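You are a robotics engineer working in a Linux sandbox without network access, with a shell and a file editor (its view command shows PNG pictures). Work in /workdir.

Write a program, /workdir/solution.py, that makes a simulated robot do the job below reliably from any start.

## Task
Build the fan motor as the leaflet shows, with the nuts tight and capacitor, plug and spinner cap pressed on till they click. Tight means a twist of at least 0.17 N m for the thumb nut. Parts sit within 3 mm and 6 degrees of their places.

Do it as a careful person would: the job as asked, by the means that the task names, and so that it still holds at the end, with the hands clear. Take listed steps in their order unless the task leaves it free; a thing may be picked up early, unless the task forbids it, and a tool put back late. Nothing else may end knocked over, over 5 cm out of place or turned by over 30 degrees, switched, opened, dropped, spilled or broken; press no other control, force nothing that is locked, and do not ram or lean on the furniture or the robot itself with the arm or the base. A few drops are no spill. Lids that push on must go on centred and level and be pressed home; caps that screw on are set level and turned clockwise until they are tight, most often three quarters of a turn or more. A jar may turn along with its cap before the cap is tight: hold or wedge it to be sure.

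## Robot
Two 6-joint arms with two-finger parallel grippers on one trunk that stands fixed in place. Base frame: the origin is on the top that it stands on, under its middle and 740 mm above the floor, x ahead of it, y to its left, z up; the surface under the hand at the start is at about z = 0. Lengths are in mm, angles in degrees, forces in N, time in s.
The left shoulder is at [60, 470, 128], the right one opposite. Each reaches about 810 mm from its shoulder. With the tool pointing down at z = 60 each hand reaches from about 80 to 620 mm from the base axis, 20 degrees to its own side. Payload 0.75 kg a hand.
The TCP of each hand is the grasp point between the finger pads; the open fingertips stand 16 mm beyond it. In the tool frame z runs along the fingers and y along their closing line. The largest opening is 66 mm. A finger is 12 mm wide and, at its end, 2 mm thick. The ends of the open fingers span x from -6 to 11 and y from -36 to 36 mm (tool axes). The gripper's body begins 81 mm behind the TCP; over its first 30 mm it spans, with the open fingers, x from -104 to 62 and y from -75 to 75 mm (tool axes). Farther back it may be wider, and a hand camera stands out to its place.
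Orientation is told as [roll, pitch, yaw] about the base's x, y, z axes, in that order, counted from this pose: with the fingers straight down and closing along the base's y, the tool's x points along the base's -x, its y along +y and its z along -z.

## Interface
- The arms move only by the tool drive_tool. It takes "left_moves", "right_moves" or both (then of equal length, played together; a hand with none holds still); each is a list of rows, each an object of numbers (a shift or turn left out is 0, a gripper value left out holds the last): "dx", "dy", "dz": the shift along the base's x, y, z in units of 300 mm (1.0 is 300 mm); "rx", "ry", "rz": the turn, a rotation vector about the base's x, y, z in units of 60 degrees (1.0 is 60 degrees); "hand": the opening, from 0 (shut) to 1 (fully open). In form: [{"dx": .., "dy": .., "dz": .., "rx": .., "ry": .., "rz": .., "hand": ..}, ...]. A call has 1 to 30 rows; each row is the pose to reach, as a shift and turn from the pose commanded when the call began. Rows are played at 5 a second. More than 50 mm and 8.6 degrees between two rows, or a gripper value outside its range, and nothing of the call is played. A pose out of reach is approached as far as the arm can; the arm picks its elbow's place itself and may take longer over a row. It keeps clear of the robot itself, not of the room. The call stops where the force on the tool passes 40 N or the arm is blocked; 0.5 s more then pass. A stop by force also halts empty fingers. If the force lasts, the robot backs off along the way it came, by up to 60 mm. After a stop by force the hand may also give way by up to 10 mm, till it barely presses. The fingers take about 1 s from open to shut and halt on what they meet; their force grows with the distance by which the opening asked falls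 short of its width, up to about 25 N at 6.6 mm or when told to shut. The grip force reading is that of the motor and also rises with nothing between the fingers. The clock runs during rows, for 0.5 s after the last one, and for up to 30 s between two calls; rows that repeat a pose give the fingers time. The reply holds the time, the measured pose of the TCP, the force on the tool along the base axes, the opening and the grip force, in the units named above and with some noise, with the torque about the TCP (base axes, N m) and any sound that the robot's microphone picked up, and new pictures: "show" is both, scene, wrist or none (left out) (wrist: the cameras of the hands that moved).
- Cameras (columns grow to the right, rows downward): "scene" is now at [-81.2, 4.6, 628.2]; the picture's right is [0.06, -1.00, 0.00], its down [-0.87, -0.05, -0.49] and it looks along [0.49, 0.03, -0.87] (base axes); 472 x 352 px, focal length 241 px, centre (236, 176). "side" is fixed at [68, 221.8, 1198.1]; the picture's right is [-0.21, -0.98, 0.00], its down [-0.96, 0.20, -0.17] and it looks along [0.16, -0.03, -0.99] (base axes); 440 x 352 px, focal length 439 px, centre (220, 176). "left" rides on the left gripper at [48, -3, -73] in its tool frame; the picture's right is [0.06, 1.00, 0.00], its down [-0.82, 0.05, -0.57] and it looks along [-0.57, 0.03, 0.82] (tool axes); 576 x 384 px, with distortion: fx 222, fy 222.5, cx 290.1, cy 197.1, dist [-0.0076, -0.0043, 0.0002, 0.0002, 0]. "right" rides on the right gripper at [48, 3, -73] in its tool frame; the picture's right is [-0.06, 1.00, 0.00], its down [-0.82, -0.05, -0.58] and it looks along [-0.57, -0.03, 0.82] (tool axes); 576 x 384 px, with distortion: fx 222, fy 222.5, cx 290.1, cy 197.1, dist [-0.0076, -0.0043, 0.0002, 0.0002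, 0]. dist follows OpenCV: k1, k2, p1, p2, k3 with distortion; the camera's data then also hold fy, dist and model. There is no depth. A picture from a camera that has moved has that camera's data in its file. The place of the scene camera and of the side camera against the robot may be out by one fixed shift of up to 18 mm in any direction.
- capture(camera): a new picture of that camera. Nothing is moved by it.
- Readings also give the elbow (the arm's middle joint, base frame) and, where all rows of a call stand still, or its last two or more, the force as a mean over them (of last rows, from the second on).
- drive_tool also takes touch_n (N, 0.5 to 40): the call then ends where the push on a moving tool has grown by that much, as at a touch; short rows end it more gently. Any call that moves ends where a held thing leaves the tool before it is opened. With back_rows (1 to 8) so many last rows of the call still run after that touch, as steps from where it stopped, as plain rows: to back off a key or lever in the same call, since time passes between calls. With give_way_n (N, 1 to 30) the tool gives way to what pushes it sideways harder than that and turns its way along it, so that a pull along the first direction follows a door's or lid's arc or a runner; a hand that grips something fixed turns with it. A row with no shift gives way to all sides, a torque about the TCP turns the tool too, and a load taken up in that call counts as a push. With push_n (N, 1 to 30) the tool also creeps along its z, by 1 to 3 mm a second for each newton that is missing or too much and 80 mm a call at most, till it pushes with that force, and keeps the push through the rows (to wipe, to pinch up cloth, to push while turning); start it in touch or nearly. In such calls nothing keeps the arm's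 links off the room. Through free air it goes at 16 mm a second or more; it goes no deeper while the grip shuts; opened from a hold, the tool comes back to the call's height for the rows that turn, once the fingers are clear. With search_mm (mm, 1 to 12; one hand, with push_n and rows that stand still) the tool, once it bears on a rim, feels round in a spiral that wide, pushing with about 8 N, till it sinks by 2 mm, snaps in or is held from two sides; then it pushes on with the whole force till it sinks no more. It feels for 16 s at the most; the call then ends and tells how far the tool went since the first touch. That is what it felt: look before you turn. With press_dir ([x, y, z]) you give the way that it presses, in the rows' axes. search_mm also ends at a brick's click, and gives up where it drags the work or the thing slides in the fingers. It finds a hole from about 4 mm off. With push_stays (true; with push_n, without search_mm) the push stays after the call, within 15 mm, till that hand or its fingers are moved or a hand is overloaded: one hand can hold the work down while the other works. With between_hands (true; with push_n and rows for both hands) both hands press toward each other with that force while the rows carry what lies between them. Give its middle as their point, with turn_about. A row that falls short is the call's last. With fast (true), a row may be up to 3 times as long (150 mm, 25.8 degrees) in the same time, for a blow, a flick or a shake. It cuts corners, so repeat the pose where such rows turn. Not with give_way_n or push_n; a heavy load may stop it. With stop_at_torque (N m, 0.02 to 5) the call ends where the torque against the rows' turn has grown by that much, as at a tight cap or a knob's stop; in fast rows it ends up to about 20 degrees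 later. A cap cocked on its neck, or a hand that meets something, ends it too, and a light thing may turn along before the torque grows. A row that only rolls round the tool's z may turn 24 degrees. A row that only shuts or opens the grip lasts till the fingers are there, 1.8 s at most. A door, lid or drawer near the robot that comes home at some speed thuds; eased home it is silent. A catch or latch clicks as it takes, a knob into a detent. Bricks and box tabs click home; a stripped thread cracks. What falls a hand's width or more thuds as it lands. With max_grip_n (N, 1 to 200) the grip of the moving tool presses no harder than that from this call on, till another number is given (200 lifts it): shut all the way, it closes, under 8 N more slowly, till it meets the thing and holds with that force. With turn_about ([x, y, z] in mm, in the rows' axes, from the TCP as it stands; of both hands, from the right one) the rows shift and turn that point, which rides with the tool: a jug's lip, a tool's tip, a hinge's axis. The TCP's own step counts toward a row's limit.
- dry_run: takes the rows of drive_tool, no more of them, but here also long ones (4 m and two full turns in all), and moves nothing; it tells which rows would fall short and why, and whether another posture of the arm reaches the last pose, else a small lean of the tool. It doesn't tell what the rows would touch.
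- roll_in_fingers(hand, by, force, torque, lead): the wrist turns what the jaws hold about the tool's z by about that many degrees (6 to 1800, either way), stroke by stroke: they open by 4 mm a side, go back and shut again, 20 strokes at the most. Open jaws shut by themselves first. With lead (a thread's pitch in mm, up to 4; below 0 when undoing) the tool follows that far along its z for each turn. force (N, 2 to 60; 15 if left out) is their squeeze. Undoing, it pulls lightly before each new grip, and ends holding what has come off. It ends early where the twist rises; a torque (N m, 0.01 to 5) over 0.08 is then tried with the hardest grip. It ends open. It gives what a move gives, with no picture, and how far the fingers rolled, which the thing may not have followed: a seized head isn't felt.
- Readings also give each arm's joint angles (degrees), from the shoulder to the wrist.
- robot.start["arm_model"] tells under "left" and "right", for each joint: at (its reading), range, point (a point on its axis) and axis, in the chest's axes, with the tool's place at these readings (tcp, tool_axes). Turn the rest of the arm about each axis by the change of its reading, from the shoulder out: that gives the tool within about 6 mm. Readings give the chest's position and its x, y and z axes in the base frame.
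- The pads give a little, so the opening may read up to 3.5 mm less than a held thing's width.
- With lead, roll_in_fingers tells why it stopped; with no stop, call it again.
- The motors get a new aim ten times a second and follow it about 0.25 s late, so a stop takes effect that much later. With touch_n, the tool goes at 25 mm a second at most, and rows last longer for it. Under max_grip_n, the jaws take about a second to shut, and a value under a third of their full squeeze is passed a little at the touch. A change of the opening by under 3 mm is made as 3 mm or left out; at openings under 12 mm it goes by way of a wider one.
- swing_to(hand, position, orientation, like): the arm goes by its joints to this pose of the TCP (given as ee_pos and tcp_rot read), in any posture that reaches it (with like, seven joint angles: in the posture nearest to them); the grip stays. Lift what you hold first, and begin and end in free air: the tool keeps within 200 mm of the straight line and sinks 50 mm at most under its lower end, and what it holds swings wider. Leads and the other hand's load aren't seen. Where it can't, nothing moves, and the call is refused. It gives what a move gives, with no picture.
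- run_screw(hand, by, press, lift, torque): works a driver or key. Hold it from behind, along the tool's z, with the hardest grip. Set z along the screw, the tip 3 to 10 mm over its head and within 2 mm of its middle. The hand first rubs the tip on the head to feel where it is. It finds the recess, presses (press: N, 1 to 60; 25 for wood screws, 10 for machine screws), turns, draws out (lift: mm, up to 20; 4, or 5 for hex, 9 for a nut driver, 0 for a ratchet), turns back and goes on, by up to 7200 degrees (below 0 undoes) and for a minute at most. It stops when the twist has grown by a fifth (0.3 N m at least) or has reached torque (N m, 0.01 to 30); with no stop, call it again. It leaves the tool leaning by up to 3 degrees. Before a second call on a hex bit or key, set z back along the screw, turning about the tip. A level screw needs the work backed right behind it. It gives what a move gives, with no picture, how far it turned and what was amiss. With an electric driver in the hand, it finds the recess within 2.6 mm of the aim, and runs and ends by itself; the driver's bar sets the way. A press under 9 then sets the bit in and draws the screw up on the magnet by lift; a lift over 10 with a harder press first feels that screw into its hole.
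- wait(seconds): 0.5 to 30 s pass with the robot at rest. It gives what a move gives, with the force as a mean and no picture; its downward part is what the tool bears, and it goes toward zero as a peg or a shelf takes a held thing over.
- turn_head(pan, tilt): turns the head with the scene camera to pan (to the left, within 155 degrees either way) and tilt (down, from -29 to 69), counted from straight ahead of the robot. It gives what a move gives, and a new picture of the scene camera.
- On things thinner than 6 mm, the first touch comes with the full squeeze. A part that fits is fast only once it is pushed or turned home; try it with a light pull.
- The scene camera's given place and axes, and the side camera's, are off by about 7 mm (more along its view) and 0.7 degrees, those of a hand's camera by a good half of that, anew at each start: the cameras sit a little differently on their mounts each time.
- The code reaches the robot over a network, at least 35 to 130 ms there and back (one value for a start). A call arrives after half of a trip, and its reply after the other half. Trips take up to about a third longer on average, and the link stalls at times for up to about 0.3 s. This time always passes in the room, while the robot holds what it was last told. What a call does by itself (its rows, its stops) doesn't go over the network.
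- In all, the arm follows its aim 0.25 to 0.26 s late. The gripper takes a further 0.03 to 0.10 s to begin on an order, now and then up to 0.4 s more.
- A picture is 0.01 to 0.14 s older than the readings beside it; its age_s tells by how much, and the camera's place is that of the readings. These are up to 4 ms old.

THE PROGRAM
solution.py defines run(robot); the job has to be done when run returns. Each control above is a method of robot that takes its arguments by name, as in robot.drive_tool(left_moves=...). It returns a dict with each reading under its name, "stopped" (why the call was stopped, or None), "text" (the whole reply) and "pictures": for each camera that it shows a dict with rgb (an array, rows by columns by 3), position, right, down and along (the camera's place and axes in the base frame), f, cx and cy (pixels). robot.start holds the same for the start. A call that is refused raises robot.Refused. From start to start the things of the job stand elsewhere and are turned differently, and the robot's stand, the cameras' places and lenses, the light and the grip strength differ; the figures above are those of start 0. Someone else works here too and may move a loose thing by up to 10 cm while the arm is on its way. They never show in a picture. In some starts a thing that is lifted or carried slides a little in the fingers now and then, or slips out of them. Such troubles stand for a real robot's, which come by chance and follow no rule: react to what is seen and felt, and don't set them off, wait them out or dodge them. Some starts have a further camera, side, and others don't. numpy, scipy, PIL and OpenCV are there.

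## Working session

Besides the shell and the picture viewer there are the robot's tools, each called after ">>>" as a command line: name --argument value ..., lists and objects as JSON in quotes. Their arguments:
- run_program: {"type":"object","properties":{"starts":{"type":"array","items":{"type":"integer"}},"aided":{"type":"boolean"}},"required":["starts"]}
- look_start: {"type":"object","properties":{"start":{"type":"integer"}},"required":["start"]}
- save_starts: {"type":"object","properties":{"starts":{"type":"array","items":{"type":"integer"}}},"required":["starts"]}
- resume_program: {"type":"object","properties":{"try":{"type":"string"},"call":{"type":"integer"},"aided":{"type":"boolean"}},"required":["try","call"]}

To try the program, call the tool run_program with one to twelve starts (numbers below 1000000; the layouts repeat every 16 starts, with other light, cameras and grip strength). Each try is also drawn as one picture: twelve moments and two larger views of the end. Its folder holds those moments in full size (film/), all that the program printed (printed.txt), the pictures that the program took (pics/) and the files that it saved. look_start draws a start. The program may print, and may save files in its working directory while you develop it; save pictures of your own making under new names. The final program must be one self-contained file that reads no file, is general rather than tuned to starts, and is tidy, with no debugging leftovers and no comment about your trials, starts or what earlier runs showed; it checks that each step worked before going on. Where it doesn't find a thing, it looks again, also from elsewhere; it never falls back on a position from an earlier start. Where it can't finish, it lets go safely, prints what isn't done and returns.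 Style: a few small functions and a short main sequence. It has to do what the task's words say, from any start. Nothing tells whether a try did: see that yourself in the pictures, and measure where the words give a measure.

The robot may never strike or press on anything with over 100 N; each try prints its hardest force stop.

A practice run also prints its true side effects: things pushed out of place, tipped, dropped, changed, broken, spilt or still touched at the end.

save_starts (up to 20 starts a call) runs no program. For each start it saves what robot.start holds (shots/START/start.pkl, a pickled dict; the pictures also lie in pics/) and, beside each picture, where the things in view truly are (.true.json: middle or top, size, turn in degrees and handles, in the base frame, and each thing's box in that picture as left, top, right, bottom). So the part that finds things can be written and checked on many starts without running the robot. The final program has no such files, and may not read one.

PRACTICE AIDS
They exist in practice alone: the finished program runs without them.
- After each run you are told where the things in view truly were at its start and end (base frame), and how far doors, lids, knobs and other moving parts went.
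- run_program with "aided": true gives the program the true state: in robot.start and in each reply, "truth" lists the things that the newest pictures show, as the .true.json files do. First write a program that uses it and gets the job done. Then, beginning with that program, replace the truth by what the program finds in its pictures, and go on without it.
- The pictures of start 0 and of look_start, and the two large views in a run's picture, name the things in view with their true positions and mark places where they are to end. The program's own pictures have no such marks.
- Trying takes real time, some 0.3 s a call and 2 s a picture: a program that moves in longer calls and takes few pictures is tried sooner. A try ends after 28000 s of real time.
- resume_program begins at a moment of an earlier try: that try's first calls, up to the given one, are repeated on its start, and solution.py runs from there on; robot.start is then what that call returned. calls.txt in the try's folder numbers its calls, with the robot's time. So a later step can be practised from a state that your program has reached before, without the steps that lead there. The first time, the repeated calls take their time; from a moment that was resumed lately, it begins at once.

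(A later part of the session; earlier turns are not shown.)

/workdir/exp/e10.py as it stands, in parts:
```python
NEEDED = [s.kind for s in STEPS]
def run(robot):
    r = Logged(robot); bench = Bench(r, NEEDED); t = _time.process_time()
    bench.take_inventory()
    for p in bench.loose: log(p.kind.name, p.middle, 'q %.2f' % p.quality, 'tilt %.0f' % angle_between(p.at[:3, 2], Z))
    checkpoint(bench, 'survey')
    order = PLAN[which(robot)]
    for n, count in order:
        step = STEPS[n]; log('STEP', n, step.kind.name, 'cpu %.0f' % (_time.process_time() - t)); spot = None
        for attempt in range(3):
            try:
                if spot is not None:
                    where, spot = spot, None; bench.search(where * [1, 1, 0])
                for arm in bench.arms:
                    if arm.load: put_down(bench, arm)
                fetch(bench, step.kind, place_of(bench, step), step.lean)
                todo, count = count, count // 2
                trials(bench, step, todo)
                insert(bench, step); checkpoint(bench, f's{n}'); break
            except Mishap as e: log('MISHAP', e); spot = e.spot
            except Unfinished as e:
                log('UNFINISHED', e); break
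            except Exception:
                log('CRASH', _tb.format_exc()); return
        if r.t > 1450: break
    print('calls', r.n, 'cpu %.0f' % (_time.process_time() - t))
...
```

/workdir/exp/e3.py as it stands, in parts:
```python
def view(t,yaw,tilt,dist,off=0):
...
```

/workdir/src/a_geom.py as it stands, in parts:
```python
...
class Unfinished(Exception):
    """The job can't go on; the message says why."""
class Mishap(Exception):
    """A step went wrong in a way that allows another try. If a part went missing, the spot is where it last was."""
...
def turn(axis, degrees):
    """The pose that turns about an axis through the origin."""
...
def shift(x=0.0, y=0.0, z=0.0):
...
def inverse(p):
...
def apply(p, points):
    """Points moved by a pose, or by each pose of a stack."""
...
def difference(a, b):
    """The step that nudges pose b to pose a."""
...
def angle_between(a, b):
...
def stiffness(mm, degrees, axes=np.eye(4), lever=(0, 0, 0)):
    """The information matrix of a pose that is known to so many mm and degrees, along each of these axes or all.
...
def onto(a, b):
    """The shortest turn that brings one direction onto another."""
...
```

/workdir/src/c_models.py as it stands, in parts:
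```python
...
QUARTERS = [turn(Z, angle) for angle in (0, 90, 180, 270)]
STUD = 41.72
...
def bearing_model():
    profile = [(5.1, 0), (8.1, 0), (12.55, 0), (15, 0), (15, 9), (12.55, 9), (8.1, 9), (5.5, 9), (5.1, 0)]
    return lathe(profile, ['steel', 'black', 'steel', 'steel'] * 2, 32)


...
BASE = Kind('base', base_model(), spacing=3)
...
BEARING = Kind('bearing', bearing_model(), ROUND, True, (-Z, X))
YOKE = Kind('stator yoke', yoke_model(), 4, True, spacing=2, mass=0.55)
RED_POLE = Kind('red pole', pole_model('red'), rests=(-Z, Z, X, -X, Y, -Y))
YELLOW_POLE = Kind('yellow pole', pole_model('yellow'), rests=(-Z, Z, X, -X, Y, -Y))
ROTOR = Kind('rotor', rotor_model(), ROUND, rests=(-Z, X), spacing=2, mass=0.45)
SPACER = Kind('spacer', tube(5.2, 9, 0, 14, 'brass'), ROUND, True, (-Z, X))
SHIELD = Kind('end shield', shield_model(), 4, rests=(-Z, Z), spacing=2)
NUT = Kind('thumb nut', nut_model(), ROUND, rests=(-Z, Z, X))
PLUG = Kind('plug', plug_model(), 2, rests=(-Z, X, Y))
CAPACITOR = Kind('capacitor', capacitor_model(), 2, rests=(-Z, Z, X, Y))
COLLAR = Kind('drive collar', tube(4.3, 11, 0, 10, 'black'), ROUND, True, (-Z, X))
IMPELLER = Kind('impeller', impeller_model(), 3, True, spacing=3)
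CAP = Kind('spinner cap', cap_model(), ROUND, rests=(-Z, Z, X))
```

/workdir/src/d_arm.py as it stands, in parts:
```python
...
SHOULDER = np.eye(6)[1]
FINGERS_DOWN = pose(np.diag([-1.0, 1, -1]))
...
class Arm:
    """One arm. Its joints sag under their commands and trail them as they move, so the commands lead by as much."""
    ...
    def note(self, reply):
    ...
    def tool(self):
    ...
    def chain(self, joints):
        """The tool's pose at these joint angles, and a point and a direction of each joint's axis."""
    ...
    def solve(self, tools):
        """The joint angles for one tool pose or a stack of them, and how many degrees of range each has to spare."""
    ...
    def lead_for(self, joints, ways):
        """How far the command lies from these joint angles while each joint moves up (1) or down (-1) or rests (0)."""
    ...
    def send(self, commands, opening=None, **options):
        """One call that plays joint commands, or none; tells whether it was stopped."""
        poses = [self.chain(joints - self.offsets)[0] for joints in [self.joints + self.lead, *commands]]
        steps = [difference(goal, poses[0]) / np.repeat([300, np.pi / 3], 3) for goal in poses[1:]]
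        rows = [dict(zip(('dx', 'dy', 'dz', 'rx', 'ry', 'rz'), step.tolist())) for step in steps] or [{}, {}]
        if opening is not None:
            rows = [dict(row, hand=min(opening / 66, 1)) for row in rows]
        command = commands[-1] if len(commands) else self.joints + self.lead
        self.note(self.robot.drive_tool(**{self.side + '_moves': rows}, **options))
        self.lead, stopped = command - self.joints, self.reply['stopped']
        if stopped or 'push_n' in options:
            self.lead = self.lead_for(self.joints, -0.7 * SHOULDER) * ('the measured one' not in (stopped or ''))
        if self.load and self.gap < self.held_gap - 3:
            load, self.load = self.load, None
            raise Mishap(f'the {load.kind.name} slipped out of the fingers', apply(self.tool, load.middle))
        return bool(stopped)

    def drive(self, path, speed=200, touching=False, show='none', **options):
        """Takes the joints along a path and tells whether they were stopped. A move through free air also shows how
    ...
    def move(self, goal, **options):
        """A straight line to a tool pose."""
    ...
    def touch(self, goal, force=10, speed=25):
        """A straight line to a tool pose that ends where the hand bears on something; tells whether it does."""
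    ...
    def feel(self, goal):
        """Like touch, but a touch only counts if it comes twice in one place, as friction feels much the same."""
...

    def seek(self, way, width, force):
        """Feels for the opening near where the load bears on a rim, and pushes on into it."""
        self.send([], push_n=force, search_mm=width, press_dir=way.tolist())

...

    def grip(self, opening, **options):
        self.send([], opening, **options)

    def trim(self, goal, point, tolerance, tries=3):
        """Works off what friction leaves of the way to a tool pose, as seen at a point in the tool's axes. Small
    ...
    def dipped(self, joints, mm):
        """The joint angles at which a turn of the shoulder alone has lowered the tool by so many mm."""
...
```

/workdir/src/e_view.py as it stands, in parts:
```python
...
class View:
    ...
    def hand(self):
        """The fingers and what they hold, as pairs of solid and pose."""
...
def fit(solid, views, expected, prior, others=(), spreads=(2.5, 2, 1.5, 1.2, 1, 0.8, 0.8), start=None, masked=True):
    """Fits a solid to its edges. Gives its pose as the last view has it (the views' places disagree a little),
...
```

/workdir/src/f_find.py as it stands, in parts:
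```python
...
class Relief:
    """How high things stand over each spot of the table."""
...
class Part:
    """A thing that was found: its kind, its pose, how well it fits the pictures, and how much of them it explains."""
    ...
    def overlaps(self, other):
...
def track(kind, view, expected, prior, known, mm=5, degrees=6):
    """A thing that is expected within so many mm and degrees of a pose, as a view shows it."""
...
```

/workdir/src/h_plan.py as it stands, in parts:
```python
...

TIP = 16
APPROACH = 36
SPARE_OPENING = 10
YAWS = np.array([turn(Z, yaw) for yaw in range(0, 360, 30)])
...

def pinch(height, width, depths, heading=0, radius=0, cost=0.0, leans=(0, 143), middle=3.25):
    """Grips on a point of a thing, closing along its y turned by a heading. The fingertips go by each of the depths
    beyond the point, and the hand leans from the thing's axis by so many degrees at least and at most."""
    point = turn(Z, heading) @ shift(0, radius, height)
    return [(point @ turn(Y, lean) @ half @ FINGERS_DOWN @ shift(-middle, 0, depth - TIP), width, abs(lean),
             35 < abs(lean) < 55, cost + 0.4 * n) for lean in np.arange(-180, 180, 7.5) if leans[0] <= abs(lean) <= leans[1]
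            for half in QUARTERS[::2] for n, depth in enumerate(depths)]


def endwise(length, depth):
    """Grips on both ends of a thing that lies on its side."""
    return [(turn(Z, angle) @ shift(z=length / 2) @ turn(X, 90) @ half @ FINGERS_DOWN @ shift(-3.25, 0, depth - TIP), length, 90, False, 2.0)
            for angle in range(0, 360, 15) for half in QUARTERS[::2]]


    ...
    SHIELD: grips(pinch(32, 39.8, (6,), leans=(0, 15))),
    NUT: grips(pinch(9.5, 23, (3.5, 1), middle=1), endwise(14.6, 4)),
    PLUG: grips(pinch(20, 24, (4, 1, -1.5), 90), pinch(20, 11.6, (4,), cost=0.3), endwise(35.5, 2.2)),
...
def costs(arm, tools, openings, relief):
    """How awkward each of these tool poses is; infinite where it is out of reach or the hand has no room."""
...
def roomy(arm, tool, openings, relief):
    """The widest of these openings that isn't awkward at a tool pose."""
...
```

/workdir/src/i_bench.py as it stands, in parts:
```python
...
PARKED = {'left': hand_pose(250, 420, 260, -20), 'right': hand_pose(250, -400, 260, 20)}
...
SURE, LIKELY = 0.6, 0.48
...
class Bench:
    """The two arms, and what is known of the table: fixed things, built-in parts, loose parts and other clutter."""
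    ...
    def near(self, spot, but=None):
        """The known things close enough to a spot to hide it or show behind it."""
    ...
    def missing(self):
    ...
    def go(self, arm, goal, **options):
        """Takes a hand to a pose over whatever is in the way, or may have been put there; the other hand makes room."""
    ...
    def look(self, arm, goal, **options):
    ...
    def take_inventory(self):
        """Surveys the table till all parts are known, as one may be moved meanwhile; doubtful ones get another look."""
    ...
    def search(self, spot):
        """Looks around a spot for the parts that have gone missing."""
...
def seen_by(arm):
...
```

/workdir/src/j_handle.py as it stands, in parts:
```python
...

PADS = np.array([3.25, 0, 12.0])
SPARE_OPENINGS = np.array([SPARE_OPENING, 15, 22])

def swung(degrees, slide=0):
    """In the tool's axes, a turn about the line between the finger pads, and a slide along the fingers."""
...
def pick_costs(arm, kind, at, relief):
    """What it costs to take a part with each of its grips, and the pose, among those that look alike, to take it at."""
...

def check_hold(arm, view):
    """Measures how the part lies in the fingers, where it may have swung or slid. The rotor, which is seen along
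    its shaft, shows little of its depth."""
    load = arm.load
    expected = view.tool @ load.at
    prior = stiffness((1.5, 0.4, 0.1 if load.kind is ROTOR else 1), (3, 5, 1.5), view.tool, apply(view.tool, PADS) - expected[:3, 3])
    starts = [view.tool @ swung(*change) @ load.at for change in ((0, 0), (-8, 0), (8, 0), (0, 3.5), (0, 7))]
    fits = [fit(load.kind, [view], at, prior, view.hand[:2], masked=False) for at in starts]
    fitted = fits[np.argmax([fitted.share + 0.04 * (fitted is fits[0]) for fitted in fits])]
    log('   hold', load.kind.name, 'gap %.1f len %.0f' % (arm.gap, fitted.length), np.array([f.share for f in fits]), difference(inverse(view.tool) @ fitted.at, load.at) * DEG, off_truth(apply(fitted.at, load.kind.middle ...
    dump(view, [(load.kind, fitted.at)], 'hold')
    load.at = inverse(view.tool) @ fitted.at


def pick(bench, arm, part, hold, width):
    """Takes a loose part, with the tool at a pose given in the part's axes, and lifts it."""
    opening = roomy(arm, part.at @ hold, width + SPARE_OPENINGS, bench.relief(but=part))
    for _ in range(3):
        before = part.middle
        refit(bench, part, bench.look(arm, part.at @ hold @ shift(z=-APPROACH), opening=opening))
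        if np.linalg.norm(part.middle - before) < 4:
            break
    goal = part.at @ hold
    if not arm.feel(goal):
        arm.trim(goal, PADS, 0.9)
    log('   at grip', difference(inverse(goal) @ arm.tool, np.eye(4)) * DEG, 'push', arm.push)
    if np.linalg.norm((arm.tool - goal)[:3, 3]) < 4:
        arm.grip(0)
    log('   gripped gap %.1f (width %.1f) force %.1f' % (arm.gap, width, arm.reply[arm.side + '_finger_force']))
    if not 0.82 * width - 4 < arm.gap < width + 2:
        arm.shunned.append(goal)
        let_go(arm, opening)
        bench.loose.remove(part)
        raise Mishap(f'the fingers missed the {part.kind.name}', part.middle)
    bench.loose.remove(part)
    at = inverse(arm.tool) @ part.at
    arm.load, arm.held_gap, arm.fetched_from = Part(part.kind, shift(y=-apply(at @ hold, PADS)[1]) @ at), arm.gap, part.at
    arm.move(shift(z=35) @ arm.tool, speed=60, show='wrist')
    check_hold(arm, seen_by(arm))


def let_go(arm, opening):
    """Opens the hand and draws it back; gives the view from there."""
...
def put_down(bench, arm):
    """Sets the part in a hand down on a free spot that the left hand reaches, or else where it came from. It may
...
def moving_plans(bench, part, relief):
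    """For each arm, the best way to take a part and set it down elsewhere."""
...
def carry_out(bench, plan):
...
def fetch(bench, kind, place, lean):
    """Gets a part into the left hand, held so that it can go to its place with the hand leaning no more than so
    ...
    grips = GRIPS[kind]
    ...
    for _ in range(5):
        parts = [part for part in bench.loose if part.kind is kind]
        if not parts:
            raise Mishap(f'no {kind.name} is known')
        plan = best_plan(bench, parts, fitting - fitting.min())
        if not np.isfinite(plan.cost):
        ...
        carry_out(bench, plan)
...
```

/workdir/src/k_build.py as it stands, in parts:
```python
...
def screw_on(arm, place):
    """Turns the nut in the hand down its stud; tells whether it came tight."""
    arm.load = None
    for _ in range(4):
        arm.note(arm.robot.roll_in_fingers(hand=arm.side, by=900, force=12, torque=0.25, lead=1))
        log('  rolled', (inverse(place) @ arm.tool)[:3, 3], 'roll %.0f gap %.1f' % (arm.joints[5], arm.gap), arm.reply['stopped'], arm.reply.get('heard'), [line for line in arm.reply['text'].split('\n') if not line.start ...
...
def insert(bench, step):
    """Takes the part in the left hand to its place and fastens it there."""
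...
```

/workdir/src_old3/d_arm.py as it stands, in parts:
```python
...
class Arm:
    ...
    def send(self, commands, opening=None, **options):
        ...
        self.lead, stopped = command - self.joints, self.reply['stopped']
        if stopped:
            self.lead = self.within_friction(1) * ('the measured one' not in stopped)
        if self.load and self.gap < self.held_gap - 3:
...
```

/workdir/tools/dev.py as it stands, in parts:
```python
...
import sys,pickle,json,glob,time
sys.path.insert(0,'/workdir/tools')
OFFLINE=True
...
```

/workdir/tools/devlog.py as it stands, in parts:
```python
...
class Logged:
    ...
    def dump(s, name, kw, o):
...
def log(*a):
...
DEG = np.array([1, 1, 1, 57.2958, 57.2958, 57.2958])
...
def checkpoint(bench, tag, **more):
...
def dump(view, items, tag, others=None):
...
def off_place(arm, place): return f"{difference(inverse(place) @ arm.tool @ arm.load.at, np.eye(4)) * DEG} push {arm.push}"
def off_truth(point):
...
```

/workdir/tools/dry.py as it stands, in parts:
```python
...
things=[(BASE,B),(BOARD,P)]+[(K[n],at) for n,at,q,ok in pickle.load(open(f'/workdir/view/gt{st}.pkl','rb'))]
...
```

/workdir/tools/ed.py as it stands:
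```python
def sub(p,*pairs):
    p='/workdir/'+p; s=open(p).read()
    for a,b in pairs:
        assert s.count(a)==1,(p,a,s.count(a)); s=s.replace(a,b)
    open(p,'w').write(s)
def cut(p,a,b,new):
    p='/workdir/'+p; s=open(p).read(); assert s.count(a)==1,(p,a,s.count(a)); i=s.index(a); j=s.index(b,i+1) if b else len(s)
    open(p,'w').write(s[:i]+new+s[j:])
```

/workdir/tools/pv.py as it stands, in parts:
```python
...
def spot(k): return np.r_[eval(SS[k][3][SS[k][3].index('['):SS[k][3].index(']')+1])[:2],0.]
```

```bash
cd /workdir; cat > /tmp/e.py <<'EOF'
import sys; sys.path.insert(0, '/workdir/tools')
from ed import *
sub('src/c_models.py', ("[(5.1, 0), (8.1, 0), (12.55, 0), (15, 0), (15, 9), (12.55, 9), (8.1, 9), (5.5, 9), (5.1, 0)]", "[(5.1, 0), (8, 0), (12.35, 0), (14.8, 0), (14.8, 9), (12.35, 9), (8, 9), (5.4, 9), (5.1, 0)]"))
sub('src/h_plan.py', ("pinch(9.5, 23, (3.5, 1), middle=1)", "pinch(9.5, 23, (3.5, 1))"), ("leans=(0, 143), middle=3.25)", "leans=(0, 143))"), ("shift(-middle, 0, depth - TIP)", "shift(-PADS[0], 0, depth - TIP)"),
    ("shift(-3.25, 0, depth - TIP)", "shift(-PADS[0], 0, depth - TIP)"), ("TIP = 16\n", "TIP = 16\nPADS = np.array([3.25, 0, 12.0])\n"))
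cut('src/d_arm.py', "    def seek(self", "    def grip(self", "")
sub('src/d_arm.py', ("        if stopped or 'push_n' in options:\n            self.lead = self.lead_for(self.joints, -0.7 * SHOULDER) * ('the measured one' not in (stopped or ''))",
                     "        if stopped:\n            self.lead = self.lead_for(self.joints, -0.7 * SHOULDER) * ('the measured one' not in stopped)"))
sub('src/j_handle.py', ("PADS = np.array([3.25, 0, 12.0])\n", ""),
    ("    arm.load = None\n    arm.grip(opening)\n", "    arm.load = None\n    arm.grip(max(opening, arm.gap))\n"),
    ("""        parts = [part for part in bench.loose if part.kind is kind]
        if not parts:
            raise Mishap(f'no {kind.name} is known')
""", """        if not any(part.kind is kind for part in bench.loose):
            bench.take_inventory()
        parts = [part for part in bench.loose if part.kind is kind]
        if not parts:
            raise Unfinished(f'no {kind.name} was found')
        parts = [part for part in parts if part.overlaps(Part(kind, place))] or parts
"""))
cut('src/j_handle.py', "def check_hold(", "def pick(", '''def check_hold(arm, view):
    """Measures how the part lies in the fingers, where it may have swung or slid. The rotor, which is seen along
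    its shaft, shows too little of its depth."""
    load, slides = arm.load, (0,) if arm.load.kind is ROTOR else (0, -3.5, 3.5, -7, 7)
    expected = view.tool @ load.at
    prior = stiffness((1.5, 0.4, 0.1 if load.kind is ROTOR else 1), (3, 5, 1.5), view.tool, apply(view.tool, PADS) - expected[:3, 3])
    fits = []
    for swings in ((0, -10, 10), (-22, 22, -36, 36)):
        starts = [view.tool @ swung(degrees, slide) @ load.at for degrees in swings for slide in slides]
        fits += [fit(load.kind, [view], at, prior, view.hand[:2], masked=False) for at in starts]
        best = max(fits, key=lambda fitted: fitted.share * (1.2 if fitted is fits[0] else 1))
        if best.share > 0.3:
            break
    log('   hold', load.kind.name, 'gap %.1f len %.0f' % (arm.gap, best.length), np.array([best.share, fits[0].share]), difference(inverse(view.tool) @ best.at, load.at) * DEG, off_truth(apply(best.at, load.kind.middle)))
    dump(view, [(load.kind, best.at)], 'hold')
    if best.share > 0.2:
        load.at = inverse(view.tool) @ best.at


''')
open('/workdir/src/k_build.py', 'w').write('''

# ---------------------------------------------------------------- bringing a part to its place

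# A step gives the part, its place on the base, the built-in part that guides it, how far above its place it meets
# rims, below what height it counts as in, and how far the hand may lean.
Step = collections.namedtuple('Step', 'kind place guide rims slack lean', defaults=(3, 15))
STEPS = [
    Step(BEARING, shift(z=24.1), None, [4], 5.5, 0),
    Step(YOKE, shift(z=40.1), None, [67.9]),
    *[Step(kind, turn(Z, angle) @ shift(32.6, 0, 28.6), YOKE, [37.5, 26.1], lean=8)
      for kind, angle in ((RED_POLE, 90), (RED_POLE, 270), (YELLOW_POLE, 0), (YELLOW_POLE, 180))],
    Step(ROTOR, shift(z=24.1), BEARING, [42, 9], 4.5),
    Step(SPACER, shift(z=70.1), ROTOR, [96, 46.6]),
    Step(BEARING, shift(z=84.1), ROTOR, [82, 32.6]),
    Step(SHIELD, shift(z=66.1), None, [41.9], 2),
    *[Step(NUT, quarter @ shift(STUD, STUD, 97.2), None, [10.8], 7.5, 8) for quarter in QUARTERS],
    Step(PLUG, shift(0, 85, 24.1), None, [9], 4.5, 8),
    Step(CAPACITOR, shift(0, -85, 24.1), None, [8.5], 4.5, 8),
    Step(COLLAR, shift(z=116.7), ROTOR, [49.4]),
    Step(IMPELLER, shift(z=126.7), ROTOR, [39.4]),
    Step(CAP, shift(z=154.2), ROTOR, [11.9], 7, 8),
]
# Where to try a part, along the tool's x and y from where its place is seen. The camera is least sure along x.
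PECKS = ((0, 0), (-1.1, 0), (1.1, 0), (-0.5, 0.8), (-0.5, -0.8), (-2, 0), (0, 0), (2, 0), (0.5, 1.2), (0.5, -1.2))


def drift(bench, view):
    """The small move that takes the motor from where it is kept to where this view shows it."""
    base = bench.fixed[BASE]
    others = [(kind, at) for kind, at in view.hand + bench.near(base[:3, 3]) if kind is not BASE]
    fitted = fit(BASE, [view], base, stiffness(1.2, 0.3, lever=view.at[:3, 3] - base[:3, 3]), others)
    log('   base share %.2f len %.0f' % (fitted.share, fitted.length), difference(fitted.at, base) * DEG)
    dump(view, [(BASE, fitted.at)], 'base', others)
    return fitted.at @ inverse(base)


def beside(bench, part, view, moved):
    """What may hide a built-in part in a view that shows the motor moved by so much."""
    return view.hand + [(kind, moved @ at) for kind, at in bench.near(part.middle, part)]


def place_of(bench, step):
    """Where a step's part belongs, going by how its guide sits."""
    guide = next((part for part in bench.built if part.kind is step.guide), None)
    if not guide:
        return bench.fixed[BASE] @ step.place
    nominal = bench.fixed[BASE] @ next(other.place for other in STEPS if other.kind is step.guide)
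    leaning = onto(Z, guide.at[:3, 2]) if step.guide is ROTOR else np.eye(4)
    foot = np.r_[guide.at[:2, 3], nominal[2, 3]]
    return shift(*foot) @ leaning @ shift(*-nominal[:3, 3]) @ bench.fixed[BASE] @ step.place


def over(arm, place, height):
    """The tool's pose that has the part in the hand so far above a place."""
    return place @ shift(z=height) @ inverse(arm.load.at)


def height_over(arm, place):
    return (inverse(place) @ arm.tool @ arm.load.at)[2, 3]


def sight(bench, step, view):
    """Measures the hold, the motor and the guide in one view, and gives the step's place as that view has it."""
    check_hold(bench.left, view)
    moved = drift(bench, view)
    for guide in [part for part in bench.built if part.kind is step.guide is not BEARING]:
        prior = stiffness(0.3, (1.5, 1.5, 0.5) if guide.kind is ROTOR else 0.4)
        seen = fit(guide.kind, [view], moved @ guide.at, prior, beside(bench, guide, view, moved))
        log('   guide', guide.kind.name, 'share %.2f len %.0f' % (seen.share, seen.length), difference(seen.at, moved @ guide.at) * DEG, 'lean %.1f' % angle_between(seen.at[:3, 2], moved[:3, 2]), off_truth(apply(seen.at, guide.kind.middle)))
        dump(view, [(guide.kind, seen.at)], 'guide', beside(bench, guide, view, moved))
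        guide.at = inverse(moved) @ seen.at
    return moved @ place_of(bench, step)


def aim(bench, step):
    """Brings the part in the left hand over its place, turned as suits the arm best, and gives that place."""
    arm, place, height = bench.left, place_of(bench, step), max(step.rims[0], 78 * (step.kind is SHIELD)) + 12
    tools = place @ step.kind.alike @ inverse(arm.load.at)
    spare = arm.solve(shift(z=height + 3) @ tools)[1]
    awkward = costs(arm, tools, arm.gap + 8, bench.relief()).clip(0, 50) + (10 - spare).clip(0) / 5 + 20 * tools[:, 2, 2]
    arm.load.at = arm.load.at @ inverse(step.kind.alike[awkward.argmin()])
    for _ in range(3):
        goal = over(arm, place, height)
        place = sight(bench, step, bench.look(arm, goal))
        if np.linalg.norm((over(arm, place, height) - goal)[:3, 3]) < 2:
            break
    return place


def dip(arm, place, rim):
    """Lowers the part in the hand a little past a rim by the shoulder alone, whose moves scatter least and press
    lightly. Tells whether the part got past."""
    ready = arm.chain(arm.dipped(arm.solve(over(arm, place, rim))[0], -3))[0]
    if not arm.feel(ready):
        arm.trim(ready, arm.load.at[:3, 3], 0.45)
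        log('  over rim', rim, off_place(arm, place))
        arm.drive([arm.dipped(arm.joints, height_over(arm, place) - rim + 7)], 10, True)
    log('  dipped', rim, off_place(arm, place))
    return height_over(arm, place) < rim - 2


def sink(arm, place, slack):
    """Lowers the part in the hand along its guide, till it is in or stops twice in one place."""
    last = np.inf
    while slack < height_over(arm, place) < last - 1.5:
        aside, last = (inverse(place) @ arm.tool @ arm.load.at)[:2, 3], height_over(arm, place)
        arm.touch(over(arm, place @ shift(*aside * 0.6), -6), 8, 15)
        log('  sunk', off_place(arm, place))


def lower(bench, step):
    """Lowers the part in the left hand to its place, as far as it goes once it is past the rims, and gives that
    place. Where it bears on a rim, it is lifted and tried again a little aside."""
    arm, place, rims = bench.left, aim(bench, step), step.rims
    for peck in PECKS:
        aside = shift(*arm.tool[:2, :2] @ peck) @ place
        if all(dip(arm, aside, rim) for rim in rims):
            sink(arm, aside, step.slack)
        height = height_over(arm, place)
        rims = [rim for rim in step.rims if rim < height + 5]
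        log(' PECK', step.kind.name, peck, 'height %.1f' % height, 'IN' if height < step.slack or not rims else 'blocked %.1f' % (height - rims[0]))
        if height < step.slack or not rims:
            return place
        arm.move(shift(z=max(rims[0] - height, 0) + 7) @ arm.tool, speed=30, show='wrist')
        place = sight(bench, step, seen_by(arm))
    arm.move(shift(z=step.rims[0] + 15 - height_over(arm, place)) @ arm.tool, speed=40)
    raise Mishap(f'the {step.kind.name} would not go in')
''')
open('/workdir/src/l_finish.py', 'w').write('''

# ---------------------------------------------------------------- making a part sit

CLICKING = PLUG, CAPACITOR, CAP


def fingertips_at(tool, spot, middle=PADS[0]):
    """A tool pose, shifted so that its fingertips come to a spot."""
    return shift(*spot - apply(tool, np.array([middle, 0, TIP]))) @ tool


def press(arm, goal, forces):
    """Pushes toward a tool pose, harder each time, till something clicks."""
    for force in forces:
        if not arm.clicked:
            arm.touch(goal, force, 8)
            log('  pressed', force, 'short by %.1f' % (arm.tool - goal)[2, 3], 'push', arm.push, arm.reply.get('heard'))


def tamp(arm, part, place, hold, width):
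    """Pushes a part down with the fingertips, above where they held it. Tells whether it went home."""
    top = np.r_[apply(hold, PADS)[:2], 28 if part.kind is PLUG else part.kind.corners[:, 2].max()]
    above = fingertips_at(arm.tool, apply(part.at, top + 5 * Z))
    home = shift(z=apply(place, top)[2] - apply(part.at, top + 5 * Z)[2]) @ above
    arm.grip(2 if part.kind in (ROTOR, CAP) else width - 7)
    if not arm.feel(above):
        arm.trim(above, PADS, 0.6)
    press(arm, shift(z=-10) @ home, (22, 30) if part.kind in CLICKING else (6, 6))
    log('  TAMPED %.1f' % (arm.tool - home)[2, 3])
    return arm.clicked if part.kind in CLICKING else (arm.tool - home)[2, 3] < 4


def square_up(bench, place):
    """Closes the fingers on a bearing that lies on the rim of its seat, across their last grip, to centre it."""
    arm = bench.left
    tools = np.array([fingertips_at(place @ quarter @ FINGERS_DOWN, apply(place, 6 * Z)) for quarter in QUARTERS])
    goal = tools[np.argmin(costs(arm, tools, 40, bench.relief()).clip(0, 50) + 60 * np.abs(tools[:, :, 1] @ arm.tool[:, 1]).round())]
    goal = drift(bench, bench.look(arm, goal @ shift(z=-APPROACH), opening=40)) @ goal
    if not arm.feel(goal):
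        arm.trim(goal, PADS, 0.35)
        arm.grip(27)
    log('  SQUARED', difference(inverse(goal) @ arm.tool, np.eye(4)) * DEG, 'gap %.1f' % arm.gap)
    return True


def screw_on(arm, nut, place):
    """Turns a nut down its stud, and tells whether it came tight. The hand follows it only half the way, which
    keeps it above the rotor's shaft."""
    height = np.clip((nut.at - place)[2, 3], 0, 6)
    upright = onto(arm.tool[:3, 2], -place[:3, 2]) @ arm.tool
    goal = fingertips_at(upright, apply(place, (9 + 0.8 * height) * Z), 1)
    arm.grip(33)
    if arm.feel(goal):
        return False
    arm.trim(goal, PADS, 0.6)
    for _ in range(4):
        arm.note(arm.robot.roll_in_fingers(hand=arm.side, by=900, force=12, torque=0.25, lead=0.5))
        log('  ROLLED', apply(inverse(place) @ arm.tool, [1, 0, TIP]), 'roll %.0f gap %.1f' % (arm.joints[5], arm.gap), arm.reply['stopped'], arm.reply.get('heard'), arm.reply.get('fingers rolled'), off_truth(apply(place, NUT.middle)))
        arm.lead = arm.lead_for(arm.joints, 0)
        if arm.reply['stopped']:
            return 'torque' in arm.reply['stopped']
    return False


def misfit(part, place):
    """How far a part is from its place: mm to the side, mm in height, and degrees of tilt."""
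    x, y, z = (inverse(place) @ part.at)[:3, 3]
    return np.array([np.hypot(x, y), abs(z), angle_between(part.at[:3, 2], place[:3, 2])])


def sits(part, place):
    return part.quality > 0.4 and all(misfit(part, place) < ((3, 3, 4.5) if part.kind is ROTOR else (2, 2, 4.5)))


def inspect(bench, step, view, height):
    """A step's part as a view shows it, at its place or hung up above it, and how that view has the motor moved."""
    moved, place = drift(bench, view), place_of(bench, step)
    others, place = beside(bench, Part(step.kind, place), view, moved), moved @ place
    parts = [track(step.kind, view, place, stiffness((2, 2, 0.3), 4), others, 1.5, 4)]
    if not sits(parts[0], place) or height > 3:
        for z in (height, *step.rims):
            parts.append(track(step.kind, view, place @ shift(z=z), stiffness((2, 2, 1.5), 5), others))
    part = max(parts, key=lambda part: part.quality + 0.05 * (part is parts[0]))
    log(' SEEN', step.kind.name, 'released at %.1f' % height, np.array([p.quality for p in parts]), difference(inverse(place) @ part.at, np.eye(4)) * DEG, 'sits' if sits(part, place) else 'OFF', off_truth(part.middle))
    dump(view, [(step.kind, part.at)], 'built', others)
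    return part, moved


def finish(bench, step, hold, width):
    """Lets go of a part that was lowered to its place, and works on it till it is seen to sit there, and is fast if
    it has to be. A part that won't is left as a loose one."""
    arm, kind, place = bench.left, step.kind, place_of(bench, step)
    opening = roomy(arm, place @ hold, width + np.array([5, 9, 14]), bench.relief())
    height, done = (inverse(place) @ arm.tool @ inverse(hold))[2, 3], arm.clicked or kind not in (ROTOR, NUT, *CLICKING)
    for tries in range(4, -1, -1):
        part, moved = inspect(bench, step, let_go(arm, opening), height)
        kept = Part(kind, inverse(moved) @ part.at, part.quality)
        if arm.clicked or (done and sits(kept, place)):
            bench.built.append(kept if sits(kept, place) else Part(kind, place))
            return
        if not tries or part.quality < 0.4 or any(misfit(kept, place) > (5, 100, 14)):
            break
        if kind is NUT:
            done = screw_on(arm, part, moved @ place)
        else:
            done = square_up(bench, place) if step is STEPS[0] else tamp(arm, part, moved @ place, hold, width)
        height = 0
    bench.loose += [kept] * (kept.quality > LIKELY)
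    raise Mishap(f'the {kind.name} does not sit in its place', kept.middle)


def build(bench, step):
    arm = bench.left
    fetch(bench, step.kind, place_of(bench, step), step.lean)
    part, width, arm.clicked = arm.load, arm.gap + 2, False
    try:
        place = lower(bench, step)
        if step.kind in CLICKING:
            press(arm, over(arm, place, -12), (14, 22))
    except Mishap as mishap:
        log('  mishap', mishap)
        if arm.load or not Part(part.kind, arm.tool @ part.at).overlaps(Part(part.kind, place_of(bench, step))):
            raise
    arm.clicked &= step.kind in CLICKING
    finish(bench, step, inverse(part.at), width)


# ---------------------------------------------------------------- the job

def prepare(bench, number):
    """Before a step, moves away the parts that the motor would be in the way of by the time they are needed."""
    base = bench.fixed[BASE]
    for part in [part for part in bench.loose if np.linalg.norm((part.middle - base[:3, 3])[:2]) < 170 and part.kind.radius < 40]:
        needed = max(n for n, step in enumerate(STEPS) if step.kind is part.kind)
        relief = bench.relief(but=part)
        reliefs = [relief, Relief([(step.kind, base @ step.place) for step in STEPS[number:needed]], relief.heights)]
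        now, later = (min(pick_costs(arm, part.kind, part.at, heights)[0].min() for arm in bench.arms) for heights in reliefs)
        if later > now + 3.5:
            plan = min(moving_plans(bench, part, relief), key=lambda plan: plan.cost)
            if np.isfinite(plan.cost):
                carry_out(bench, plan)


def empty_hands(bench):
    for arm in bench.arms:
        if arm.load:
            put_down(bench, arm)


def persist(bench, job, *arguments, tries=7):
    """Does a job. After a mishap it empties the hands, looks for what went missing and begins again."""
    mishap = None
    for _ in range(tries):
        try:
            if mishap and mishap.spot is not None and bench.missing():
                bench.search(mishap.spot * [1, 1, 0])
            empty_hands(bench)
            return job(bench, *arguments)
        except Mishap as latest:
            log('MISHAP', latest, latest.spot)
            mishap = latest
    raise Unfinished(str(mishap))


def clear_away(bench):
    bench.go(bench.working, PARKED[bench.working.side])
''')
open('/workdir/exp/e11.py', 'w').write('''
def run(robot):
    r = Logged(robot); bench = Bench(r, [s.kind for s in STEPS]); t = _time.process_time(); bad = []
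    persist(bench, Bench.take_inventory)
    for p in bench.loose: log(p.kind.name, p.middle, 'q %.2f' % p.quality, 'tilt %.0f' % angle_between(p.at[:3, 2], Z))
    for n, step in enumerate(STEPS):
        log('STEP', n, step.kind.name, 'cpu %.0f' % (_time.process_time() - t)); checkpoint(bench, f's{n}')
        try:
            if n in (0, 17): persist(bench, prepare, n, tries=3)
            persist(bench, build, step, tries=4)
        except Unfinished as e:
            log('UNFINISHED', e); bad.append(n)
            if n in (0, 1, 6, 9): break
        except Exception:
            log('CRASH', _tb.format_exc()); bad.append(-n)
            if n in (0, 1, 6, 9): break
        if r.t > 3900: bad.append('late'); break
    persist(bench, clear_away)
    log('END', bad); print('step', n, 'bad', bad, 'cpu %.0f' % (_time.process_time() - t))
''')
EOF
python3 /tmp/e.py; ls view/gt*.pkl | tr '\n' ' '; grep -n "roll_in_fingers\|def \|heard" tools/fake.py | cut -c1-200; grep -n "open(\|pickle" src/*.py | head
```

```text
view/gt0.pkl view/gt1.pkl view/gt2.pkl view/gt4.pkl view/gt5.pkl view/gt6.pkl view/gt7.pkl view/gt8.pkl 5:def render(cam,things,tool,gap):
23:    def __init__(s,start=0,things=(),G=None):
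26:    def picture(s,h):
29:    def out(s,show=None):
34:    def grip(s,h,gap):
41:    def drive_tool(s,show=None,**kw):
55:    def capture(s,camera): return dict(pictures=s.picture(camera))
56:    def __getattr__(s,name): return lambda **k:s.out()
```

```bash
cd /workdir; cat > /tmp/e.py <<'EOF'
import sys; sys.path.insert(0, '/workdir/tools')
from ed import *
sub('src/l_finish.py', ("    height, done = (inverse(place) @ arm.tool @ inverse(hold))[2, 3], arm.clicked or kind not in (ROTOR, NUT, *CLICKING)\n",
     "    height = (inverse(place) @ arm.tool @ inverse(hold))[2, 3]\n    done = arm.clicked if kind in CLICKING else kind not in (ROTOR, NUT)\n"),
    ("        if arm.clicked or (done and sits(kept, place)):", "        if done and (kind in CLICKING or sits(kept, place)):"),
    ("    arm.clicked &= step.kind in CLICKING\n", ""))
EOF
python3 /tmp/e.py; sed -n 23,56p tools/fake.py | cut -c1-260; cat tools/dev.py | head -20
```

```text
    def __init__(s,start=0,things=(),G=None):
        s.start=pickle.load(open(f'/workdir/shots/{start}/start.pkl','rb')); s.o=dict(s.start); s.t=0; s.n=0; s.pics=0; s.things=[list(t) for t in things]; s.held={}
        s.c={h:read_pose(s.start,h) for h in ('left','right')}; s.arms={h:Arm(s,h) for h in s.c}
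    def picture(s,h):
        cam=s.c[h]@s.arms[h].mount; s.pics+=1
        return {h:dict(rgb=render(cam,[tuple(t) for t in s.things],s.c[h],s.o[h+'_finger_gap']),position=cam[:3,3],right=cam[:3,0],down=cam[:3,1],along=cam[:3,2],f=222,cx=290.1,cy=197.1)}
    def out(s,show=None):
        s.n+=1
        for h,c in s.c.items():
            s.o[h+'_ee_pos']=c[:3,3].tolist(); s.o[h+'_tcp_rot']=Rotation.from_matrix((c@FINGERS_DOWN)[:3,:3]).as_euler('xyz',degrees=True).tolist()
        s.o['time_s']=s.t; s.o['stopped']=None; s.o['pictures']=s.picture(show) if show else {}; return dict(s.o)
    def grip(s,h,gap):
        if gap<1 and h not in s.held:
            tip=apply(s.c[h],[3,0,13]); t=min(s.things[2:],key=lambda t:np.linalg.norm(apply(t[1],t[0].points)-tip,axis=1).min())
            q=apply(inverse(s.c[h])@t[1],t[0].points); q=q[(abs(q[:,0]-3)<15)&(abs(q[:,2]-8)<14)&(abs(q[:,1])<25)]
            if len(q): s.held[h]=(t,inverse(s.c[h])@t[1],np.ptp(q[:,1]))
        elif gap>=1: s.held.pop(h,None)
        s.o[h+'_finger_gap']=s.held[h][2]-1 if h in s.held else gap
    def drive_tool(s,show=None,**kw):
        for h in s.c:
            rows=kw.get(h+'_moves')
            if rows is None: continue
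            assert 1<=len(rows)<=30; last=c0=s.c[h]; moved=h
            for r in rows:
                p=nudged(c0,np.array([r.get(k,0) for k in ('dx','dy','dz','rx','ry','rz')])*np.repeat([300,np.pi/3],3)); d=difference(p,last); last=s.c[h]=p
                assert np.linalg.norm(d[:3])<=50 and np.degrees(np.linalg.norm(d[3:]))<=8.6,d
                q,ok=s.arms[h].solve(p)
                if ok<-3: print('call',s.n,h,'out of reach',p[:3,3],q)
                if h in s.held: s.held[h][0][1]=p@s.held[h][1]
                if 'hand' in r: s.grip(h,66*r['hand'])
            s.t+=len(rows)*.2+.5
        return s.out(moved if show=='wrist' else None)
    def capture(s,camera): return dict(pictures=s.picture(camera))
    def __getattr__(s,name): return lambda **k:s.out()
import os; os.environ['OPENBLAS_NUM_THREADS']='1'
import sys,pickle,json,glob,time
sys.path.insert(0,'/workdir/tools')
OFFLINE=True
for f in sorted(glob.glob('/workdir/src/*.py')): exec(compile(open(f).read(),f,'exec'))
exec(compile(open('/workdir/tools/devlog.py').read(),'devlog.py','exec'))
from mont import mont
np.set_printoptions(precision=2,suppress=True,linewidth=200)
cv2.setNumThreads(1)
DEG=np.array([1,1,1,57.2958,57.2958,57.2958])
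def draw(view,items,scale=2,crop=None,gain=1.3,colours=((0,255,0),(255,0,255),(0,255,255),(255,255,0)),others=(),centre=None,masked=True,labels=None):
    im=cv2.resize(cv2.convertScaleAbs(view.image[...,::-1],alpha=gain),None,fx=scale,fy=scale,interpolation=cv2.INTER_CUBIC); U=[]
    for k,(s,a) in enumerate(items):
        idx=view.outline(s,a,[o for j,o in enumerate(items) if j!=k]+list(others),masked)[0]; uv=(view.project(apply(a,s.points[idx]))+0.5)*scale-0.5; U.append(uv)
        for u,v in uv: cv2.circle(im,(int(u*16),int(v*16)),int(4*scale**.7),colours[k%len(colours)],-1,cv2.LINE_AA,4)
    if crop:
        U=U[0]; c=(view.project(centre)*scale if centre is not None else (U.min(0)+U.max(0))/2 if len(U) else np.array([288,192])*scale); w=int(crop*scale)
        im=cv2.getRectSubPix(im,(w,w),(float(round(c[0]))+.5*(w%2==0),float(round(c[1]))+.5*(w%2==0)))
    im=np.ascontiguousarray(im[::-1,::-1])
    for (s,a),l in zip(items,labels or []):
```

```bash
cd /workdir; sed -i "s/    def __getattr__(s,name): return lambda \*\*k:s.out()/    def roll_in_fingers(s,**k):\n        t=min(s.things[2:],key=lambda t:np.linalg.norm(t[1][:3,3]-apply(s.c['left'],[3,0,16]))); t[1]=shift(z=97.2-t[1][2,3])@t[1]\n        return dict(s.out(),stopped='the torque')\n    def __getattr__(s,name): return lambda **k:s.out()/" tools/fake.py; (timeout 560 python3 tools/dry.py exp/e11.py 0 2>&1 | tail -5) & (timeout 560 python3 tools/dry.py exp/e11.py 6 2>&1 | tail -5); wait; for n in 0 6; do grep 'STEP\|MISHAP\|UNFIN\|CRASH\|SEEN\|TAMP\|SQU\|Error\|File' /tmp/dry$n/dev.txt | cut -c1-150 | tail -n 22; done
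```

```text
step 0 bad [0] cpu 132
calls 143 pics 58 t 391.09999999999917
step 6 bad [2, 3, -4, 5, 6] cpu 354
calls 464 pics 173 t 1136.4000000000005
[274 708s] MISHAP the fingers missed the yellow pole [161.05  15.07  26.07]
[285 731s] MISHAP the fingers missed the yellow pole [160.87  15.09  25.82]
[295 747s] MISHAP the fingers missed the yellow pole [161.    14.96  25.86]
[333 804s]  SEEN yellow pole released at -6.0 [0.76 1.21 0.4  0.44] [ 4.37 -9.35 -6.    0.07 -0.14  0.45] OFF 
[333 804s] CRASH Traceback (most recent call last):
  File "exp/e11.py", line 10, in run
  File "/workdir/src/l_finish.py", line 159, in persist
  File "/workdir/src/l_finish.py", line 126, in build
  File "/workdir/src/l_finish.py", line 110, in finish
TypeError: can't multiply sequence by non-int of type 'numpy.bool'
[333 804s] STEP 5 yellow pole cpu 242
[344 825s] MISHAP the fingers missed the yellow pole [ 317.95 -325.95   25.9 ]
[362 875s] MISHAP the fingers missed the yellow pole [ 318.42 -326.36   25.96]
[380 919s] MISHAP the fingers missed the yellow pole [ 318.33 -325.92   26.01]
[398 963s] MISHAP the fingers missed the yellow pole [ 318.09 -326.44   26.12]
[398 963s] UNFINISHED the fingers missed the yellow pole
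[398 963s] STEP 6 rotor cpu 295
[407 978s] MISHAP the fingers missed the rotor [ 490.02 -218.05   70.38]
[426 1029s] MISHAP the fingers missed the rotor [ 489.33 -217.53   67.09]
[445 1080s] MISHAP the fingers missed the rotor [ 489.39 -218.2    70.48]
[462 1130s] MISHAP the fingers missed the rotor [ 489.15 -217.85   70.37]
[462 1130s] UNFINISHED the fingers missed the rotor
[69 256s] STEP 0 bearing cpu 106
[80 278s] MISHAP the fingers missed the bearing [412.4  213.03   4.01]
[101 323s]  SEEN bearing released at -7.3 [0.85 1.04 0.93] [ 0.67  0.4  -6.83  1.16  0.74  0.24] OFF 
[109 335s]   SQUARED [-0.24 -1.12 -9.32  0.91 -1.82  0.31] gap 27.0
[111 338s]  SEEN bearing released at 0.0 [0.73 0.89 0.86] [-0.8   1.6  -3.56  6.67  1.65 -0.21] OFF 
[119 350s]   SQUARED [-2.39 -1.46 -8.47  0.75  2.55 -0.33] gap 27.0
[121 352s]  SEEN bearing released at 0.0 [0.85 1.03 0.97] [ 0.81 -0.44 -4.85 -2.29 -0.16  0.74] OFF 
[129 365s]   SQUARED [ 3.   -0.28 -8.85  0.89 -1.91  0.32] gap 27.0
[131 368s]  SEEN bearing released at 0.0 [0.79 0.85 0.86] [-1.49  1.4  -2.57  5.41  2.77  1.89] OFF 
[139 380s]   SQUARED [-2.38 -1.43 -8.48  0.76  2.55 -0.32] gap 27.0
[141 382s]  SEEN bearing released at 0.0 [0.85 1.01 0.98] [ 1.04  0.06 -4.87  0.47 -1.77 -0.4 ] OFF 
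[141 382s] CRASH Traceback (most recent call last):
  File "exp/e11.py", line 10, in run
  File "/workdir/src/l_finish.py", line 159, in persist
  File "/workdir/src/l_finish.py", line 126, in build
  File "/workdir/src/l_finish.py", line 110, in finish
TypeError: can't multiply sequence by non-int of type 'numpy.bool'
```

```bash
cd /workdir; cat > /tmp/e.py <<'EOF'
import sys; sys.path.insert(0, '/workdir/tools')
from ed import *
sub('src/l_finish.py', ("    bench.loose += [kept] * (kept.quality > LIKELY)\n", "    if kept.quality > LIKELY:\n        bench.loose.append(kept)\n"))
sub('tools/fake.py', ("s.arms={h:Arm(s,h) for h in s.c}", "s.arms={h:Arm(s,h) for h in s.c}; s.q={h:a.joints.copy() for h,a in s.arms.items()}; s.cmd={h:a.chain(a.joints+a.lead)[0] for h,a in s.arms.items()}"),
  ("last=c0=s.c[h]; moved=h", "last=c0=s.cmd[h]; moved=h"), ("last=s.c[h]=p\n", "last=s.cmd[h]=p\n"),
  ("                if h in s.held: s.held[h][0][1]=p@s.held[h][1]\n", """                A=s.arms[h]; A.load=Part(s.held[h][0][0],s.held[h][1]) if h in s.held else None; s.q[h]=s.q[h].clip(q-A.lead_for(q,1),q-A.lead_for(q,-1)); p=s.c[h]=A.chain(s.q[h])[0]
                if h in s.held: s.held[h][0][1]=p@s.held[h][1]
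"""),
  ("        elif gap>=1: s.held.pop(h,None)\n", """        elif gap>=1 and h in s.held:
            t=s.held.pop(h)[0]; low=apply(t[1],t[0].hull)[:,2].min()
            if low<8: t[1]=shift(z=-low)@t[1]
            for st in STEPS:
                p=s.things[0][1]@st.place; a=(p@t[0].alike); a=a[np.argmin(np.linalg.norm((a-t[1])[:,:3]*[30,30,30,1],axis=(1,2)))]
                if st.kind is t[0] and np.linalg.norm((a-t[1])[:3,3])<13: t[1]=shift(z=5.5*(st.kind is NUT))@a
"""),
  ("s.o['stopped']=None;", "s.o['stopped']=None; s.o['heard']='snap' if s.n%7==0 else '';"))
EOF
python3 /tmp/e.py; (timeout 575 python3 tools/dry.py exp/e11.py 0 2>&1 | tail -5) & (timeout 575 python3 tools/dry.py exp/e11.py 6 2>&1 | tail -5); wait; for n in 0 6; do grep 'STEP\|MISHAP\|UNFIN\|CRASH\|TAMP\|SQU\|Error\|File' /tmp/dry$n/dev.txt | cut -c1-150 | tail -n 24; done
```

```text
step 6 bad [3, 4, 6] cpu 302
calls 396 pics 139 t 924.3999999999996
step 6 bad [2, 5, 6] cpu 341
calls 460 pics 169 t 1104.400000000002
[282 786s] MISHAP the fingers missed the yellow pole [134.06 -60.4   25.46]
[282 786s] UNFINISHED the fingers missed the yellow pole
[282 786s] STEP 6 rotor cpu 254
[319 867s]   TAMPED 5.0
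[324 873s]   TAMPED 5.2
[329 880s]   TAMPED 5.3
[334 886s]   TAMPED 5.4
[336 889s] MISHAP the rotor does not sit in its place [319.42 128.82  95.01]
[363 947s]   TAMPED 4.9
[368 953s]   TAMPED 5.2
[373 960s]   TAMPED 5.4
[378 966s]   TAMPED 5.5
[380 969s] MISHAP the rotor does not sit in its place [319.5  128.69  95.03]
[402 1010s]   TAMPED 4.9
[407 1016s]   TAMPED 5.1
[412 1023s]   TAMPED 5.1
[417 1030s]   TAMPED 5.1
[419 1032s] MISHAP the rotor does not sit in its place [319.39 128.82  95.02]
[441 1076s]   TAMPED 4.9
[446 1082s]   TAMPED 5.1
[451 1089s]   TAMPED 5.1
[456 1095s]   TAMPED 5.2
[458 1098s] MISHAP the rotor does not sit in its place [319.52 128.79  95.04]
[458 1098s] UNFINISHED the rotor does not sit in its place
[203 582s] UNFINISHED the fingers missed the yellow pole
[203 582s] STEP 5 yellow pole cpu 205
[225 627s] STEP 6 rotor cpu 214
[260 700s]   TAMPED 5.1
[265 706s]   TAMPED 5.3
[270 713s]   TAMPED 5.3
[275 719s]   TAMPED 5.3
[277 722s] MISHAP the rotor does not sit in its place [319.13 129.89  95.18]
[299 765s]   TAMPED 5.1
[304 772s]   TAMPED 5.3
[309 778s]   TAMPED 5.4
[314 785s]   TAMPED 5.6
[316 788s] MISHAP the rotor does not sit in its place [319.   129.98  95.21]
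[338 830s]   TAMPED 5.1
[343 836s]   TAMPED 5.2
[348 843s]   TAMPED 5.3
[353 849s]   TAMPED 5.4
[355 852s] MISHAP the rotor does not sit in its place [319.12 130.24  95.19]
[377 896s]   TAMPED 5.1
[382 902s]   TAMPED 5.3
[387 909s]   TAMPED 5.5
[392 915s]   TAMPED 5.6
[394 918s] MISHAP the rotor does not sit in its place [319.02 130.    95.21]
[394 918s] UNFINISHED the rotor does not sit in its place
```

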